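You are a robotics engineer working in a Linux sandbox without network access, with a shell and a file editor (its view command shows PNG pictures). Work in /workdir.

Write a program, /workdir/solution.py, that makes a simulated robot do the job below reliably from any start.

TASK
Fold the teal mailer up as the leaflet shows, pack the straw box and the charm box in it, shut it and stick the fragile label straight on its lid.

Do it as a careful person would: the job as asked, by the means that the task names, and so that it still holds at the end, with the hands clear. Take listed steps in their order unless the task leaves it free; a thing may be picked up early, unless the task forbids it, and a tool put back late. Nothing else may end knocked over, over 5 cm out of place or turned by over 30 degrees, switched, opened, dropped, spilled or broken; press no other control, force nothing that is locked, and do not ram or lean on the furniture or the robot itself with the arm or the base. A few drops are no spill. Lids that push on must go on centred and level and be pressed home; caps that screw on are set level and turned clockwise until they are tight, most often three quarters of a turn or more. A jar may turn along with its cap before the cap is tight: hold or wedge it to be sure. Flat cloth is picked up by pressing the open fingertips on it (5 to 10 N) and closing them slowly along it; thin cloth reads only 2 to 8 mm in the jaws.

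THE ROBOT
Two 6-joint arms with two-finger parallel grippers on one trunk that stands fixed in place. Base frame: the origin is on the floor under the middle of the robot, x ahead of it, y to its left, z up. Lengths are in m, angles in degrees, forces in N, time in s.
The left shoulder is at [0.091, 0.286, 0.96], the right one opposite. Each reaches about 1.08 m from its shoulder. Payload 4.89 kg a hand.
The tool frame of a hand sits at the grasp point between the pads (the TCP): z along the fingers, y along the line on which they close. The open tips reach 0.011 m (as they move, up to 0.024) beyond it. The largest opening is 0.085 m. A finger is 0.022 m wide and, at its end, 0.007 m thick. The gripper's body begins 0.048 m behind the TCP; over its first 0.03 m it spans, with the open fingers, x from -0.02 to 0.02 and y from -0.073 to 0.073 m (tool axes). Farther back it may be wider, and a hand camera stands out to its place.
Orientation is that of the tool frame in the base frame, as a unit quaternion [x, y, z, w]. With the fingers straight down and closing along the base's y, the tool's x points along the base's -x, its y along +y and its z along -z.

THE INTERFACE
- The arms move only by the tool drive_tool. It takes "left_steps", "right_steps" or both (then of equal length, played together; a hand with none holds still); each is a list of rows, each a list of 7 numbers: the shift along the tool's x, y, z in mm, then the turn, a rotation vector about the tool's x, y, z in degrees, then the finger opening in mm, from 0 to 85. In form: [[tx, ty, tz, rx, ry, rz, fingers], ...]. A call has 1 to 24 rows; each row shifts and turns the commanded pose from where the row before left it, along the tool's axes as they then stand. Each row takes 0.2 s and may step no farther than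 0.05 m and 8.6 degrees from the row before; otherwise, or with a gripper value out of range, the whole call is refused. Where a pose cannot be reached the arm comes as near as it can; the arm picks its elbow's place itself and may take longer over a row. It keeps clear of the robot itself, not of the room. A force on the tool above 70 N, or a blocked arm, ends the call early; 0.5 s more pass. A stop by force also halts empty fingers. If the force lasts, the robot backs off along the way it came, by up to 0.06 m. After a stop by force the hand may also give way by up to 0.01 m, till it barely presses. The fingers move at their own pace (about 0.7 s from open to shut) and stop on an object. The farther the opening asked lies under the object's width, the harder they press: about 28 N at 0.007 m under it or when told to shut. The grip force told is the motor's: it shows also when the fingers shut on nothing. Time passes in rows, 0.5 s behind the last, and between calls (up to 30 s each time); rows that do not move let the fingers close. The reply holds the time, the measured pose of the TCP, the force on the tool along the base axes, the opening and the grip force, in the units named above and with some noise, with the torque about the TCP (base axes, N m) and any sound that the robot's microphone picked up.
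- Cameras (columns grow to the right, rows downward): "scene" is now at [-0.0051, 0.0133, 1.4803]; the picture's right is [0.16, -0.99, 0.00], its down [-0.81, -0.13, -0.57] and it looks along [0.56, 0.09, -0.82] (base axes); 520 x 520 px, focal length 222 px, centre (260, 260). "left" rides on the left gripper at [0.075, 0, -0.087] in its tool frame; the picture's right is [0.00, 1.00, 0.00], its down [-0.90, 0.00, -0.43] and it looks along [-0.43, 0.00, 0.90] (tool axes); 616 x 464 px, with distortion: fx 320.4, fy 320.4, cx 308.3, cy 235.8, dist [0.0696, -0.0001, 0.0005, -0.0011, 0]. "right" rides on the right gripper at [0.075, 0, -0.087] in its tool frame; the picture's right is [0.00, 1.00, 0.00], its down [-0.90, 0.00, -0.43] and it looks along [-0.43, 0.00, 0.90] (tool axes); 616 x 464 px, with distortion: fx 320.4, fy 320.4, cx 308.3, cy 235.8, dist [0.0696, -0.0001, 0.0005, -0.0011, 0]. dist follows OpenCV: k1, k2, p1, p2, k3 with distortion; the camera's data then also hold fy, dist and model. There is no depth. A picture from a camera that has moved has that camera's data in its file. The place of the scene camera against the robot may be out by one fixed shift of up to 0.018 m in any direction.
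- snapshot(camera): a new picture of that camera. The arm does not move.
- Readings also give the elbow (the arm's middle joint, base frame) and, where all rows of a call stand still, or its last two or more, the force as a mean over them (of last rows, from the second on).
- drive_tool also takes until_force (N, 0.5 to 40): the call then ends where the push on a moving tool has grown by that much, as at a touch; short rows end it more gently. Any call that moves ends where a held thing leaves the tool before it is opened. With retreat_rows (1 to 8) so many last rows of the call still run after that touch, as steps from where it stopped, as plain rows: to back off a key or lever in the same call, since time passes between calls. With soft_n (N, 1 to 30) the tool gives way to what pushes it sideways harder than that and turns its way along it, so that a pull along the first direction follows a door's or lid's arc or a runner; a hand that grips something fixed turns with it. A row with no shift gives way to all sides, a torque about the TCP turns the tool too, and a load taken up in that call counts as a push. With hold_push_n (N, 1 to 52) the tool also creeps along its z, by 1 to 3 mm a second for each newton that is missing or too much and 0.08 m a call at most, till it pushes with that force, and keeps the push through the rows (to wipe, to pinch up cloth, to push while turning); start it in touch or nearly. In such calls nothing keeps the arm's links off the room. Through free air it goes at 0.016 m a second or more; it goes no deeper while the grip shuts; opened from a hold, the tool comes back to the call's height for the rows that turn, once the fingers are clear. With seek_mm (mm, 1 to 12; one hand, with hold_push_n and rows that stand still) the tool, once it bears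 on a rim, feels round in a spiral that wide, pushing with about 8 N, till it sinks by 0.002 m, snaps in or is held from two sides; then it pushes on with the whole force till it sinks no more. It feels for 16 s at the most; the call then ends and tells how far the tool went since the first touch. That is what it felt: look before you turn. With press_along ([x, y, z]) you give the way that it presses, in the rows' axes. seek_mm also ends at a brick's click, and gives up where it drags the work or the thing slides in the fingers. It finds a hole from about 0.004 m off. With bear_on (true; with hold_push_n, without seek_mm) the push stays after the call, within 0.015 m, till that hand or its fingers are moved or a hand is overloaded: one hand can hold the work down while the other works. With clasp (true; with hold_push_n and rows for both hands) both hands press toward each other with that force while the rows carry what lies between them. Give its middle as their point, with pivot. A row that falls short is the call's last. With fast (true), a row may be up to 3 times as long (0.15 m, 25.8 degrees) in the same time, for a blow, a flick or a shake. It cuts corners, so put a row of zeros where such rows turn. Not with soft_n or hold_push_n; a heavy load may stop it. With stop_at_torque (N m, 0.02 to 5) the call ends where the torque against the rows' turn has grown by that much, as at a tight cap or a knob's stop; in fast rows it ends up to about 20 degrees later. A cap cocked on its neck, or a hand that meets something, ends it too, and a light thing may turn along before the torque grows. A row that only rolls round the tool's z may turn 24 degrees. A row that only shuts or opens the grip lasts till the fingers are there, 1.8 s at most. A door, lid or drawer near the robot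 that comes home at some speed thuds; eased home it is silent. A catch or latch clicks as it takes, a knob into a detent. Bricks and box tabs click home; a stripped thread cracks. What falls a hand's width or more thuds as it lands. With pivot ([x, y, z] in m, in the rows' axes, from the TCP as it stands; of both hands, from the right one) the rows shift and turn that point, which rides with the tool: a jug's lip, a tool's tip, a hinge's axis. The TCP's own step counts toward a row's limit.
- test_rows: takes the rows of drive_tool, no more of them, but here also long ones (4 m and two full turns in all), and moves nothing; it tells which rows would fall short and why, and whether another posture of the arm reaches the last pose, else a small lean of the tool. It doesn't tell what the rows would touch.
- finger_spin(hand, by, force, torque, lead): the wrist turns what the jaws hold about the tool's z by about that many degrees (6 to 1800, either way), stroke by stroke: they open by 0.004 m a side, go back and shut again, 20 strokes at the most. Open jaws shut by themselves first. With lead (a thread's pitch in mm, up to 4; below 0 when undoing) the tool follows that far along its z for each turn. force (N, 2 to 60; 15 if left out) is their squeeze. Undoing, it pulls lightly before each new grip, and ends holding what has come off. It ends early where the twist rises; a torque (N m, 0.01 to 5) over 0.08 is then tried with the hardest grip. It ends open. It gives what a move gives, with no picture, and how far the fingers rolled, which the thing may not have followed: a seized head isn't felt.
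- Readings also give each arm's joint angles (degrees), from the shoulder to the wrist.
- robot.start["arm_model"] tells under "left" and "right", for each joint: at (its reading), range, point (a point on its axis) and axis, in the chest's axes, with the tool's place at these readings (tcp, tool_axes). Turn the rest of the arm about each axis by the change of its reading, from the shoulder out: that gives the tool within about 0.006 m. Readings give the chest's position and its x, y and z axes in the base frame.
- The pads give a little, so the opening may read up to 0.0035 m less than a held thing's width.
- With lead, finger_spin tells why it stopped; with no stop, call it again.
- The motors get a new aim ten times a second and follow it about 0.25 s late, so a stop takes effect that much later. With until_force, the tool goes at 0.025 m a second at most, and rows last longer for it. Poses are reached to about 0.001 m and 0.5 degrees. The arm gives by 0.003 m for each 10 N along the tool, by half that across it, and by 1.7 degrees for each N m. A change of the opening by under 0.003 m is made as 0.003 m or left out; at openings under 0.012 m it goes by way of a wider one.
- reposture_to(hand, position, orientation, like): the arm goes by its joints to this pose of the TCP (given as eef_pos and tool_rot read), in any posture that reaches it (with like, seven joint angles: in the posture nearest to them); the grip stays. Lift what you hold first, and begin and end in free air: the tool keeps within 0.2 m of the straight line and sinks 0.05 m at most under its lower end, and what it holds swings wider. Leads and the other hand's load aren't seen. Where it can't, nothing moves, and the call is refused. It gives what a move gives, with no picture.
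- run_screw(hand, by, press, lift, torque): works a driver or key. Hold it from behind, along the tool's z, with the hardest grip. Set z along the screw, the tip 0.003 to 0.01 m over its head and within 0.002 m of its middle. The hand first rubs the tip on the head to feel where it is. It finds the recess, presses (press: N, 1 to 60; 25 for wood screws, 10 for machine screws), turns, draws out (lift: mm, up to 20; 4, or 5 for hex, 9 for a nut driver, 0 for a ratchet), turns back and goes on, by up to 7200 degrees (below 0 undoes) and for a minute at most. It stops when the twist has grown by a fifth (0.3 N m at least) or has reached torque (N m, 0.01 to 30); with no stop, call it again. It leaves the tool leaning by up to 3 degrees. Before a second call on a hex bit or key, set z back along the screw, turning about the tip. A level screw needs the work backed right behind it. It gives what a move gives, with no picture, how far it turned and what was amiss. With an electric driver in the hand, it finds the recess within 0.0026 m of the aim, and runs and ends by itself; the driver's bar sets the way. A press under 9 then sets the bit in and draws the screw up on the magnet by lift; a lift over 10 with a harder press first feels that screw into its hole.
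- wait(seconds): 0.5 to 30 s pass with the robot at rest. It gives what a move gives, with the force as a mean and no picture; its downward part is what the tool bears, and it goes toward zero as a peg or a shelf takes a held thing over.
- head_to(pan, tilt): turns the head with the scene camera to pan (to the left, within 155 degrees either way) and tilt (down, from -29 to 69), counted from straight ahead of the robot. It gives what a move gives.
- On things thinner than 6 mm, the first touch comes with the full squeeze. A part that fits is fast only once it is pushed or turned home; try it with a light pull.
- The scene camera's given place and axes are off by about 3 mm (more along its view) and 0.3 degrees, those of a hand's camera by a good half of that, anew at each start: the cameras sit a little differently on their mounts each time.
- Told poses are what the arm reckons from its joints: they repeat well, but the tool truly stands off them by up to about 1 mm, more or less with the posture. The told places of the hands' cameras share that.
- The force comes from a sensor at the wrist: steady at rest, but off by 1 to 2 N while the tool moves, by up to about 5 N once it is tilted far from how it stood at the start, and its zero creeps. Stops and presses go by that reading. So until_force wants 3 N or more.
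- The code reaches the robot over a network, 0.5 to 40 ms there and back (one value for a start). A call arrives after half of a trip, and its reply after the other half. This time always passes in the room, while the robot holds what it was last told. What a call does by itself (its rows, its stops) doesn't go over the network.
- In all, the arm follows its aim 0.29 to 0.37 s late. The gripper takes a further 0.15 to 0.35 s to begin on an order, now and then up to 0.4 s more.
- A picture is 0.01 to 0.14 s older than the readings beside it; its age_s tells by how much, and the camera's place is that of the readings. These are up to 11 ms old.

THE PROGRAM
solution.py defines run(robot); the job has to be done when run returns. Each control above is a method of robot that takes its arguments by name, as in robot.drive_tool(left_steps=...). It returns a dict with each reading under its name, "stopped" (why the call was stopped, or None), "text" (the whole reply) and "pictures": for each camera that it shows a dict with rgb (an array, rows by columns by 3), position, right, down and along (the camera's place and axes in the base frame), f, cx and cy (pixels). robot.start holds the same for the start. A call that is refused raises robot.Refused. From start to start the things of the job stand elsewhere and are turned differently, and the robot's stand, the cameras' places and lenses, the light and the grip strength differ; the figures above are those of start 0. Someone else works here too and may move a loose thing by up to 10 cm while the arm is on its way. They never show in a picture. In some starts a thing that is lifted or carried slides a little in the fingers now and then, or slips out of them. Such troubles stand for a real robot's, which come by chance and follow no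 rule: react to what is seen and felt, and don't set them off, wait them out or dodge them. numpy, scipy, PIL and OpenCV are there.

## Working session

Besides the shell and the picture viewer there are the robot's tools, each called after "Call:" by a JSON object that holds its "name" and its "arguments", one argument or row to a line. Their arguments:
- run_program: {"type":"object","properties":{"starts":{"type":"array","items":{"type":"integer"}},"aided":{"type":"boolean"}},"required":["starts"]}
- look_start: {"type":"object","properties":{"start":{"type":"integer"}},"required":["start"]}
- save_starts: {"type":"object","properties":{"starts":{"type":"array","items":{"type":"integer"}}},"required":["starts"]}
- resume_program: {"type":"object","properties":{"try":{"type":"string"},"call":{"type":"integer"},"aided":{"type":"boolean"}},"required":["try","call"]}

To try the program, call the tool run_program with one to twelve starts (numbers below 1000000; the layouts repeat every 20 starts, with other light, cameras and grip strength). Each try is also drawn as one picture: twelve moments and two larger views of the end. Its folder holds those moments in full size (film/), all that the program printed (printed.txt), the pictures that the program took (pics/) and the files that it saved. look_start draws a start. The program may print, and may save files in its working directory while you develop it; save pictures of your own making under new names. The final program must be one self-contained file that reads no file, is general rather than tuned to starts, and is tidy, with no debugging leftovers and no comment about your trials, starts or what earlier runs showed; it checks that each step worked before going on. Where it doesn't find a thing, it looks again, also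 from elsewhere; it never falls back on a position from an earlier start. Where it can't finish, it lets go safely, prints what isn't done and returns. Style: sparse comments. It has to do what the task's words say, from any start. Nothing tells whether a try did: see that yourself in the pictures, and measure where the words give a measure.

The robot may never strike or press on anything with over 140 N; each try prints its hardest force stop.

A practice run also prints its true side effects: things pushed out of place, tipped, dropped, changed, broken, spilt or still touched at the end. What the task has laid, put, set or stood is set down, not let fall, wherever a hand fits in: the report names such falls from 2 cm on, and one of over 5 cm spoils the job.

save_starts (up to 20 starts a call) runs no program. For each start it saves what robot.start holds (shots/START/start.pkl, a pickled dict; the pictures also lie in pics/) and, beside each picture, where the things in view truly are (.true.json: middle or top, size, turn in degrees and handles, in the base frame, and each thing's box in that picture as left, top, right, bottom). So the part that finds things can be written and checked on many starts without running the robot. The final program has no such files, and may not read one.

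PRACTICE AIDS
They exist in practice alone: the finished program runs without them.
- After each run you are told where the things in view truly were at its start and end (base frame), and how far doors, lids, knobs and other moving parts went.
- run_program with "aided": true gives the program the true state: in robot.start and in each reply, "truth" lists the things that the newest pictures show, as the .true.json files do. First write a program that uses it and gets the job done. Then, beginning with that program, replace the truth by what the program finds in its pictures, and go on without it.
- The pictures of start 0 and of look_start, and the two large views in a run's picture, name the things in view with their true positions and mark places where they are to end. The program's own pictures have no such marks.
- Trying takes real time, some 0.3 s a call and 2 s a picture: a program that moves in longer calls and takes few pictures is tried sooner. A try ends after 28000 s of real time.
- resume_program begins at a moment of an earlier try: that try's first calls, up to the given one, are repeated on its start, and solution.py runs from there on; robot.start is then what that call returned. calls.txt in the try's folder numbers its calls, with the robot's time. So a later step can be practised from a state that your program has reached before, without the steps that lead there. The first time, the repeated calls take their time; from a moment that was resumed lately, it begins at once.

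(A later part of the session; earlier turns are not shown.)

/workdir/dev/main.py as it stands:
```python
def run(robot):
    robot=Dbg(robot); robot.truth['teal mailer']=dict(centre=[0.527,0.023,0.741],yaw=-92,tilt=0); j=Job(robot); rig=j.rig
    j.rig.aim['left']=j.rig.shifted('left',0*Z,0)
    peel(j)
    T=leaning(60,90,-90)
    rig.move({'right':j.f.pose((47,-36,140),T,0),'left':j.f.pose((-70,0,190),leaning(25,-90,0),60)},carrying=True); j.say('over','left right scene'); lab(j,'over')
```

View /workdir/view/a.png

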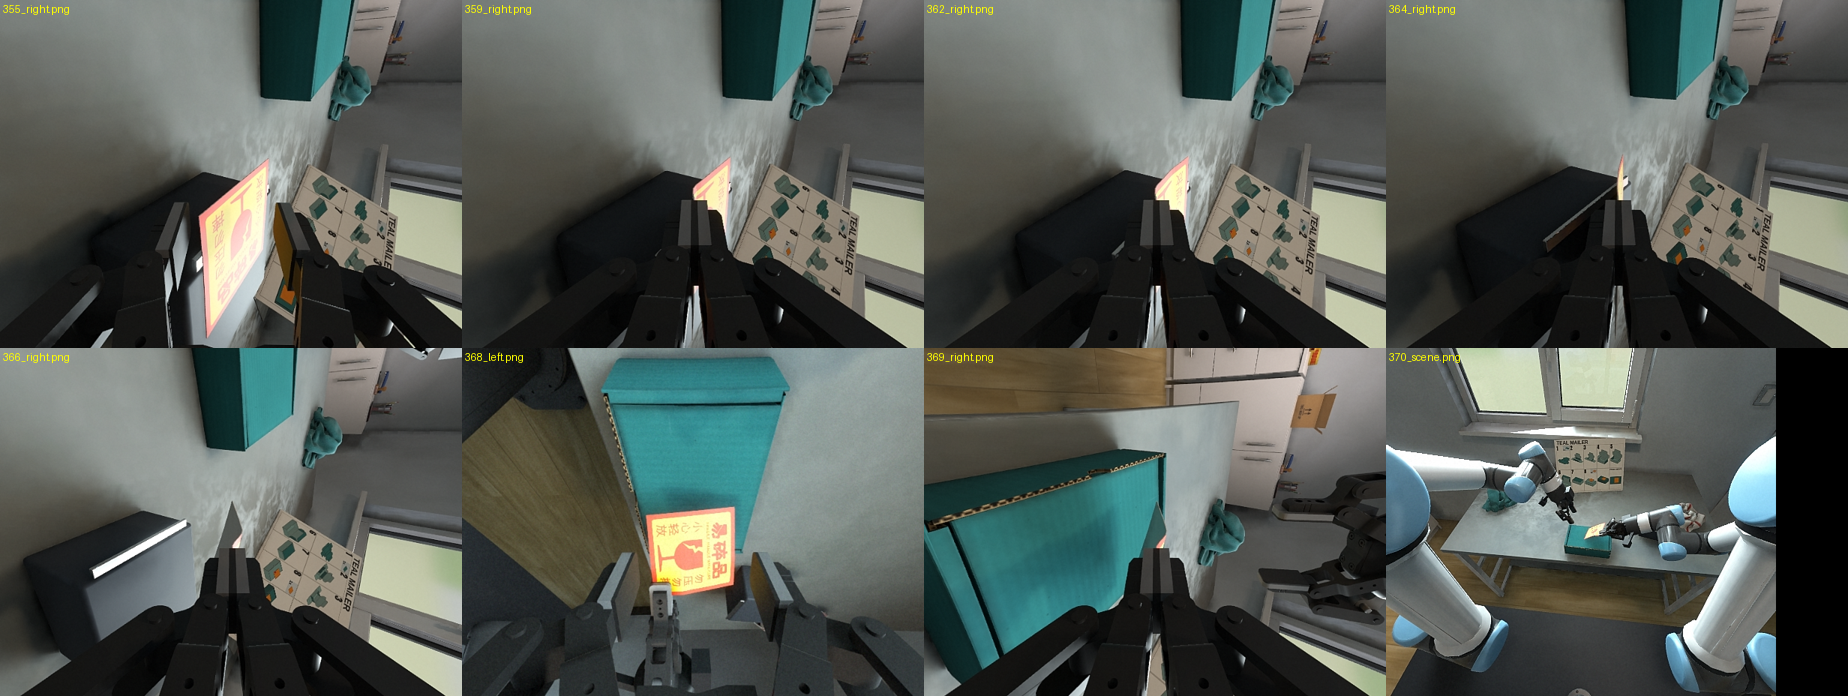

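```bash
cd /workdir; ls; wc -l src/* dev/*; cat b.sh
```

```text
__pycache__
b.sh
build.sh
dev
last.sh
pics
runs
shots
solution.py
src
start0
tools
v.sh
view
  161 src/a_core.py
   63 src/b_card.py
   60 dev/chk.py
   38 dev/dbg.py
   23 dev/e1.py
   19 dev/e2.py
   22 dev/e3.py
   16 dev/e4.py
   64 dev/job.py
   62 dev/lib0.py
   31 dev/lib1.py
    6 dev/main.py
   13 dev/main020.py
  303 dev/steps.py
   63 dev/steps020.py
   30 dev/t1.py
   20 dev/t2.py
   52 dev/t3.py
   18 dev/t4.py
 1064 total
#!/bin/bash
./build.sh src/a_core.py src/b_card.py dev/dbg.py dev/chk.py dev/job.py dev/steps.py dev/main.py
```

```bash
cd /workdir; cat src/a_core.py src/b_card.py dev/job.py
```

```text
"""Folds the teal mailer, packs both boxes, shuts it and labels it. Lengths are in mm, angles in degrees."""
import re

import cv2
import numpy as np
from scipy import ndimage
from scipy.optimize import least_squares
from scipy.spatial.transform import Rotation

HANDS = ("left", "right")
SIGN = {"left": -1, "right": 1}
OTHER = {"left": "right", "right": "left"}
X, Y, Z = np.eye(3)


class Failed(Exception):
    pass


def vec(*values):
    return np.array(values, float)


def unit(v):
    return np.asarray(v, float) / np.linalg.norm(v)


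def sin(angle):
    return np.sin(np.radians(angle))


def cos(angle):
    return np.cos(np.radians(angle))


def wrap(angle, period=360):
    return (angle + period / 2) % period - period / 2


def turn(axis, angle):
    return Rotation.from_rotvec(unit(axis) * angle, degrees=True).as_matrix()


def tool(right=0, front=0, roll=0):
    """Tool axes in a work frame: fingers down, camera in front, then rolled, and leaning right and to the front."""
    upright = np.column_stack([-Y, -X, -Z])
    lean = Rotation.from_rotvec([front, right, 0], degrees=True).as_matrix()
    return lean @ turn(Z, roll) @ upright


def tip_length(opening):
    """How far the fingertips reach beyond the TCP."""
    return np.sqrt(57.5 ** 2 - (opening / 2 - 5.7) ** 2) - 33


class Frame:
    """Upright work frame on the table: x to the right, y away from the robot when yaw is -90."""

    def __init__(self, origin, yaw):
        self.origin = np.array(origin, float)
        self.yaw = float(yaw)
        self.axes = turn(Z, yaw)

    def world(self, point):
        return self.origin + np.asarray(point, float) @ self.axes.T

    def local(self, point):
        return (np.asarray(point, float) - self.origin) @ self.axes

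    def pose(self, point, axes, opening=0, contact=(0, 0, 0)):
        """Hand pose that puts `contact` (tool axes, from between the fingertips) on `point`."""
        rot = self.axes @ axes
        return self.world(point) - rot @ (vec(*contact) + tip_length(opening) * Z), rot, opening


class Rig:
    """Keeps the commanded poses and turns waypoints into rows."""

    def __init__(self, robot):
        self.robot = robot
        self.reply = robot.start
        self.short = False
        self.clicks = 0
        self.aim = {h: (*self.pose(h), min(85.0, self.opening(h))) for h in HANDS}

    def pose(self, hand):
        return 1000 * vec(*self.reply[hand + "_eef_pos"]), Rotation.from_quat(self.reply[hand + "_tool_rot"]).as_matrix()

    def opening(self, hand):
        return 1000 * self.reply[hand + "_gripper_width"]

    def force(self, hand):
        return vec(*self.reply[hand + "_ft_force"])

    def tip(self, hand):
        place, rot = self.pose(hand)
        return place + rot[:, 2] * tip_length(self.opening(hand))

    def _note(self, reply):
        self.reply = reply
        self.clicks += sum(line.count("click") for line in reply["text"].splitlines() if line.startswith("heard"))

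    def wait(self, seconds=0.5):
        self._note(self.robot.wait(seconds=seconds))

    def picture(self, camera):
        return self.robot.snapshot(camera=camera)["pictures"][camera]

    def _steps(self, paths, step, twist):
        steps = {h: [self.aim[h]] for h in paths}
        for legs in zip(*paths.values()):
            spans, count = {}, 1
            for hand, (place, rot, opening) in zip(paths, legs):
                start, start_rot, _ = steps[hand][-1]
                swing = Rotation.from_matrix(start_rot.T @ rot).as_rotvec()
                spans[hand] = start, start_rot, place - start, swing, opening
                count = max(count, np.linalg.norm(place - start) / step, np.degrees(np.linalg.norm(swing)) / twist)
            count = int(np.ceil(count - 1e-6))
            for hand, (start, start_rot, shift, swing, opening) in spans.items():
                for part in np.arange(1, count + 1) / count:
                    rot = start_rot @ Rotation.from_rotvec(swing * part).as_matrix()
                    steps[hand].append((start + shift * part, rot, opening))
        return steps

    @staticmethod
    def _rows(steps):
        return [[*map(float, ra.T @ (pb - pa)), *map(float, Rotation.from_matrix(ra.T @ rb).as_rotvec(degrees=True)),
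                 float(opening)] for (pa, ra, _), (pb, rb, opening) in zip(steps, steps[1:])]

    def move(self, paths, step=40, twist=8, carrying=False, **options):
        """Drives each hand through its pose or list of poses; tells whether the way was gone to its end."""
        paths = {h: p if isinstance(p, list) else [p] for h, p in paths.items()}
        steps = self._steps(paths, step, twist)
        count = len(next(iter(steps.values()))) - 1
        for first in range(0, count, 24):
            part = {h: s[first:first + 25] for h, s in steps.items()}
            self._note(self.robot.drive_tool(**{h + "_steps": self._rows(s) for h, s in part.items()}, **options))
            self.aim.update({h: s[-1] for h, s in part.items()})
            stopped, meant = self.reply["stopped"], dict(self.aim)
            short = [h for h in paths if h + " hand out of reach" in self.reply["text"]]
            self.settle(*(HANDS if stopped else paths if "hold_push_n" in options else short))
            self.short = bool(short)
            if stopped and "held thing left" in stopped and not carrying and not short:
                # card that gives way between the jaws reads like a lost load
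                done = min(count, first + int(re.search(r"row (\d+)", stopped).group(1)))
                rest = {h: steps[h][done:] if h in steps else [meant[h]] * (count + 1 - done) for h in HANDS}
                return self.move(rest, step, twist, **options)
            if stopped or short:
                return False
        return True

    def settle(self, *hands):
        for hand in hands:
            self.aim[hand] = (*self.pose(hand), self.aim[hand][2])

    def shifted(self, hand, shift, opening=None):
        place, rot, now = self.aim[hand]
        return place + shift, rot, now if opening is None else opening

    def grip(self, hand, opening):
        self.move({hand: self.shifted(hand, 0 * Z, opening)})
CARD = 3.0
FINGER = np.array([(x, y * half, -back) for back, half in [(0, 3.8), *((b, 7.5) for b in range(2, 40))]
                   for x in (-11, 11) for y in (-1, 1)])


def mirrored(outline):
    return [*outline, *((-x, y) for x, y in reversed(outline))]


def blank():
    """Panels of the flat mailer: parent, a point on the crease, the way the panel lies from it, and its outline."""
    panels = {"floor": (None, (0, 0), Y, mirrored([(108.3, -66.5), (108.3, 66.5)])),
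              "front": ("floor", (0, -66.5), -Y, mirrored([(11, -131.5), (104.8, -131.5), (104.8, -66.5)])),
              "back": ("floor", (0, 66.5), Y, mirrored([(104.8, 66.5), (104.8, 131.5)])),
              "lid": ("back", (0, 131.5), Y, mirrored([(97.3, 131.5), (97.3, 261.2)])),
              "tuck": ("lid", (0, 261.2), Y, mirrored([(93, 261.2), (93, 300), (87, 314), (73, 320)]))}
    for side in HANDS:
        g = SIGN[side]
        flaps = {"outer": ("floor", 108.3, [(108.3, -68), (173.3, -68), (173.3, 68), (108.3, 68)]),
                 "top": (side + " outer", 173.3, [(173.3, -68), (180, -68), (180, 68), (173.3, 68)]),
                 "inner": (side + " top", 180, [(180, -63), (243.5, -61), (243.5, 61), (180, 63)]),
                 "wing": ("lid", 97.3, [(97.3, 133), (154, 187), (154, 233), (97.3, 253)])}
        for wall, end in (("front", -1), ("back", 1)):
            ear = [(104.8, 69), (168, 69), (168, 113), (143, 127), (104.8, 130)]
            flaps[wall + " ear"] = (wall, 104.8, [(x, end * y) for x, y in ear])
        for name, (parent, crease, outline) in flaps.items():
            panels[side + " " + name] = (parent, (g * crease, 0), g * X, [(g * x, y) for x, y in outline])
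    return panels


PANELS = blank()


def spread(angles):
    """For each panel, the turn and shift that take its flat points (z from mid-card) into the mailer's frame."""
    placed = {None: (np.eye(3), CARD / 2 * Z)}
    for name, (parent, crease, out, _) in PANELS.items():
        rot, shift = placed[parent]
        fold, pivot = turn(np.cross(out, Z), angles.get(name, 0)), vec(*crease, 0)
        placed[name] = rot @ fold, shift + rot @ (pivot - fold @ pivot)
    return placed


class Crease:
    """A fold line and the panel beyond it, which lies along `out` when flat and folds toward `up`."""

    def __init__(self, base, out, reach, half, up=Z):
        self.base, self.out, self.up, self.reach, self.half = vec(*base), out, up, reach, half
        self.along = np.cross(up, out)
        self.along *= np.sign(self.along @ (1, 1, 9))

    def axes(self, angle):
        return np.array([self.out * cos(angle) + self.up * sin(angle), self.along,
                         self.up * cos(angle) - self.out * sin(angle)])

    def behind(self, angle, radius, offset, axes, gap=0):
        """Where the shut fingertips stand when they touch the panel's outer face at that fold angle."""
        panel = self.axes(angle)
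        points = FINGER @ axes.T @ panel.T + (radius, offset, 0)
        under = (points[:, 0] <= self.reach) & (np.abs(points[:, 1]) <= self.half)
        height = points[under, 2].max() if under.any() else 0
        return self.base + vec(radius, offset, -CARD / 2 - gap - height) @ panel

def leaning(angle,azimuth,roll=0):
    """lean toward azimuth (0 = front, 90 = right); camera on the low side when roll is 0"""
    return turn(Z,azimuth)@tool(front=angle,roll=roll)
class Job:
    def __init__(s,robot):
        s.rig=Rig(robot); s.robot=robot; s.f=robot.frame(); s.held={}
    def go(s,paths,fold=False,**kw):
        P={h:[s.f.pose(*w) for w in (p if isinstance(p,list) else [p])] for h,p in paths.items()}
        if s.robot.truth and not fold:
            for h,c in clearance(s.f,true_angles(s.robot),s.rig._steps(P,8,4)).items():
                if c[0]<6: print('   near',s.robot.n+1,h,c)
        ok=s.rig.move(P,**kw)
        if not ok and 'until_force' not in kw:
            s.say('!! not done','scene'); raise Failed()
        return ok
    def low(s,axes,opening): return 11*abs(axes[2,0])+(opening/2+3.8)*abs(axes[2,1])
    def hold(s,hand,xy,axes,opening=30,force=20,top=3,above=40,lean=0*Z):
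        p=vec(*xy,top+s.low(axes,opening)); want=force*Z-lean
        s.go({hand:[(p+up*Z,axes,opening) for up in (above,15,5)]}); zero=s.F(hand)
        a=axes[:,2]; d=force*(0.2*-Z+0.2*a*(a@-Z))
        s.go({hand:[(q,axes,opening) for q in (p,p+d/2,p+d)]})
        d=d-(want-(s.F(hand)-zero))*(0.25,0.3,0.4)
        s.go({hand:(p+d,axes,opening)})
        s.held[hand]=(p,axes,opening)
    def release(s,hand,up=40):
        p,axes,opening=s.held.pop(hand)
        o=min(85,opening+5) if opening else 0
        s.go({hand:[(p,axes,o),(p+5*Z,axes,o),(p+up*Z,axes,o)]})
    def say(s,tag,snap=None): say(s.rig,s.f,tag,snap)
    def F(s,hand): return s.rig.force(hand)@s.f.axes
    def T(s,hand): return s.f.local(s.rig.tip(hand))
    def look(s):
        f=s.robot.frame(); d=np.linalg.norm(f.origin-s.f.origin)
        if d>25: raise Failed('moved %.0f'%d)
        s.f=f
    def park(s,hand,az=None): return ((SIGN[hand]*250,-40,170),leaning(0,SIGN[hand]*(45 if az is None else az)),0)
    def slide(s,goal):
        f=s.f; V=tool(); d=1 if f.yaw<-90 else -1
        c={h:vec(SIGN[h]*177.5,SIGN[h]*d*81,-1) for h in HANDS}; out={h:vec(SIGN[h]*8,SIGN[h]*d*8,0) for h in HANDS}
        s.go({h:(c[h]+out[h]+120*Z,V,0) for h in HANDS})
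        s.go({h:[(c[h]+out[h]+12*Z,V,0),(c[h]+out[h]+4*Z,V,0),(c[h]+out[h],V,0)] for h in HANDS}); s.say('down')
        s.go({h:(c[h],V,0) for h in HANDS},step=5)
        n=8; fs=[Frame(f.origin+(goal.origin-f.origin)*k/n,f.yaw+(goal.yaw-f.yaw)*k/n) for k in range(1,n+1)]
        s.rig.move({h:[g.pose(c[h],V,0) for g in fs] for h in HANDS},step=15); s.f=goal; s.say('slid')
        s.go({h:[(c[h]+out[h]/2,V,0),(c[h]+out[h]/2+100*Z,V,0)] for h in HANDS})
        s.look(); print('err',s.f.origin-goal.origin,s.f.yaw-goal.yaw)
    def pry(s,hand,cr,offset,push,angle=55,back=30,approach=True):
        """friction-lift the free edge"""
        az=np.degrees(np.arctan2(cr.out[0],-cr.out[1])); V=leaning(0,az)
        dz=0
        def at(a,over):
            p=cr.base+cr.along*offset+(cr.reach-over)*cr.axes(a)[0]+cr.out*11
            return (p+(dz-1.5)*Z,V,0)
        p=at(0,-7)[0]
        s.go({hand:[(q,V,0) for q in (p+40*Z,p+12*Z,p+4*Z)]}); zero=s.F(hand)
        s.go({hand:[(p+1*Z,V,0),(p-1*Z,V,0)]}); dz=np.clip(((s.F(hand)-zero)[2]-1)/2.5-1,-2.5,2)
        over=push/4
        s.go({hand:[at(0,o) for o in (-3,0,over/2,over)]},True); got=(s.F(hand)-zero)@cr.out
        over+=(push-got)/4
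        s.go({hand:at(0,over)}); s.say('loaded dz %.1f got %.1f over %.1f'%(dz,got,over))
        s.go({hand:[at(a,over) for a in np.r_[np.linspace(0,10,5)[1:],np.linspace(10,angle,9)[1:]]]},True); s.rig.wait(3); s.say('pry %d'%angle)
        if np.linalg.norm(s.F(hand)-zero)<3: raise Failed('pry slipped')
        s.go({hand:[*(at(a,over) for a in np.linspace(angle,back,4)[1:]),at(back,-4),at(back-3,-14)]},True); s.say('let go')
        return az
```

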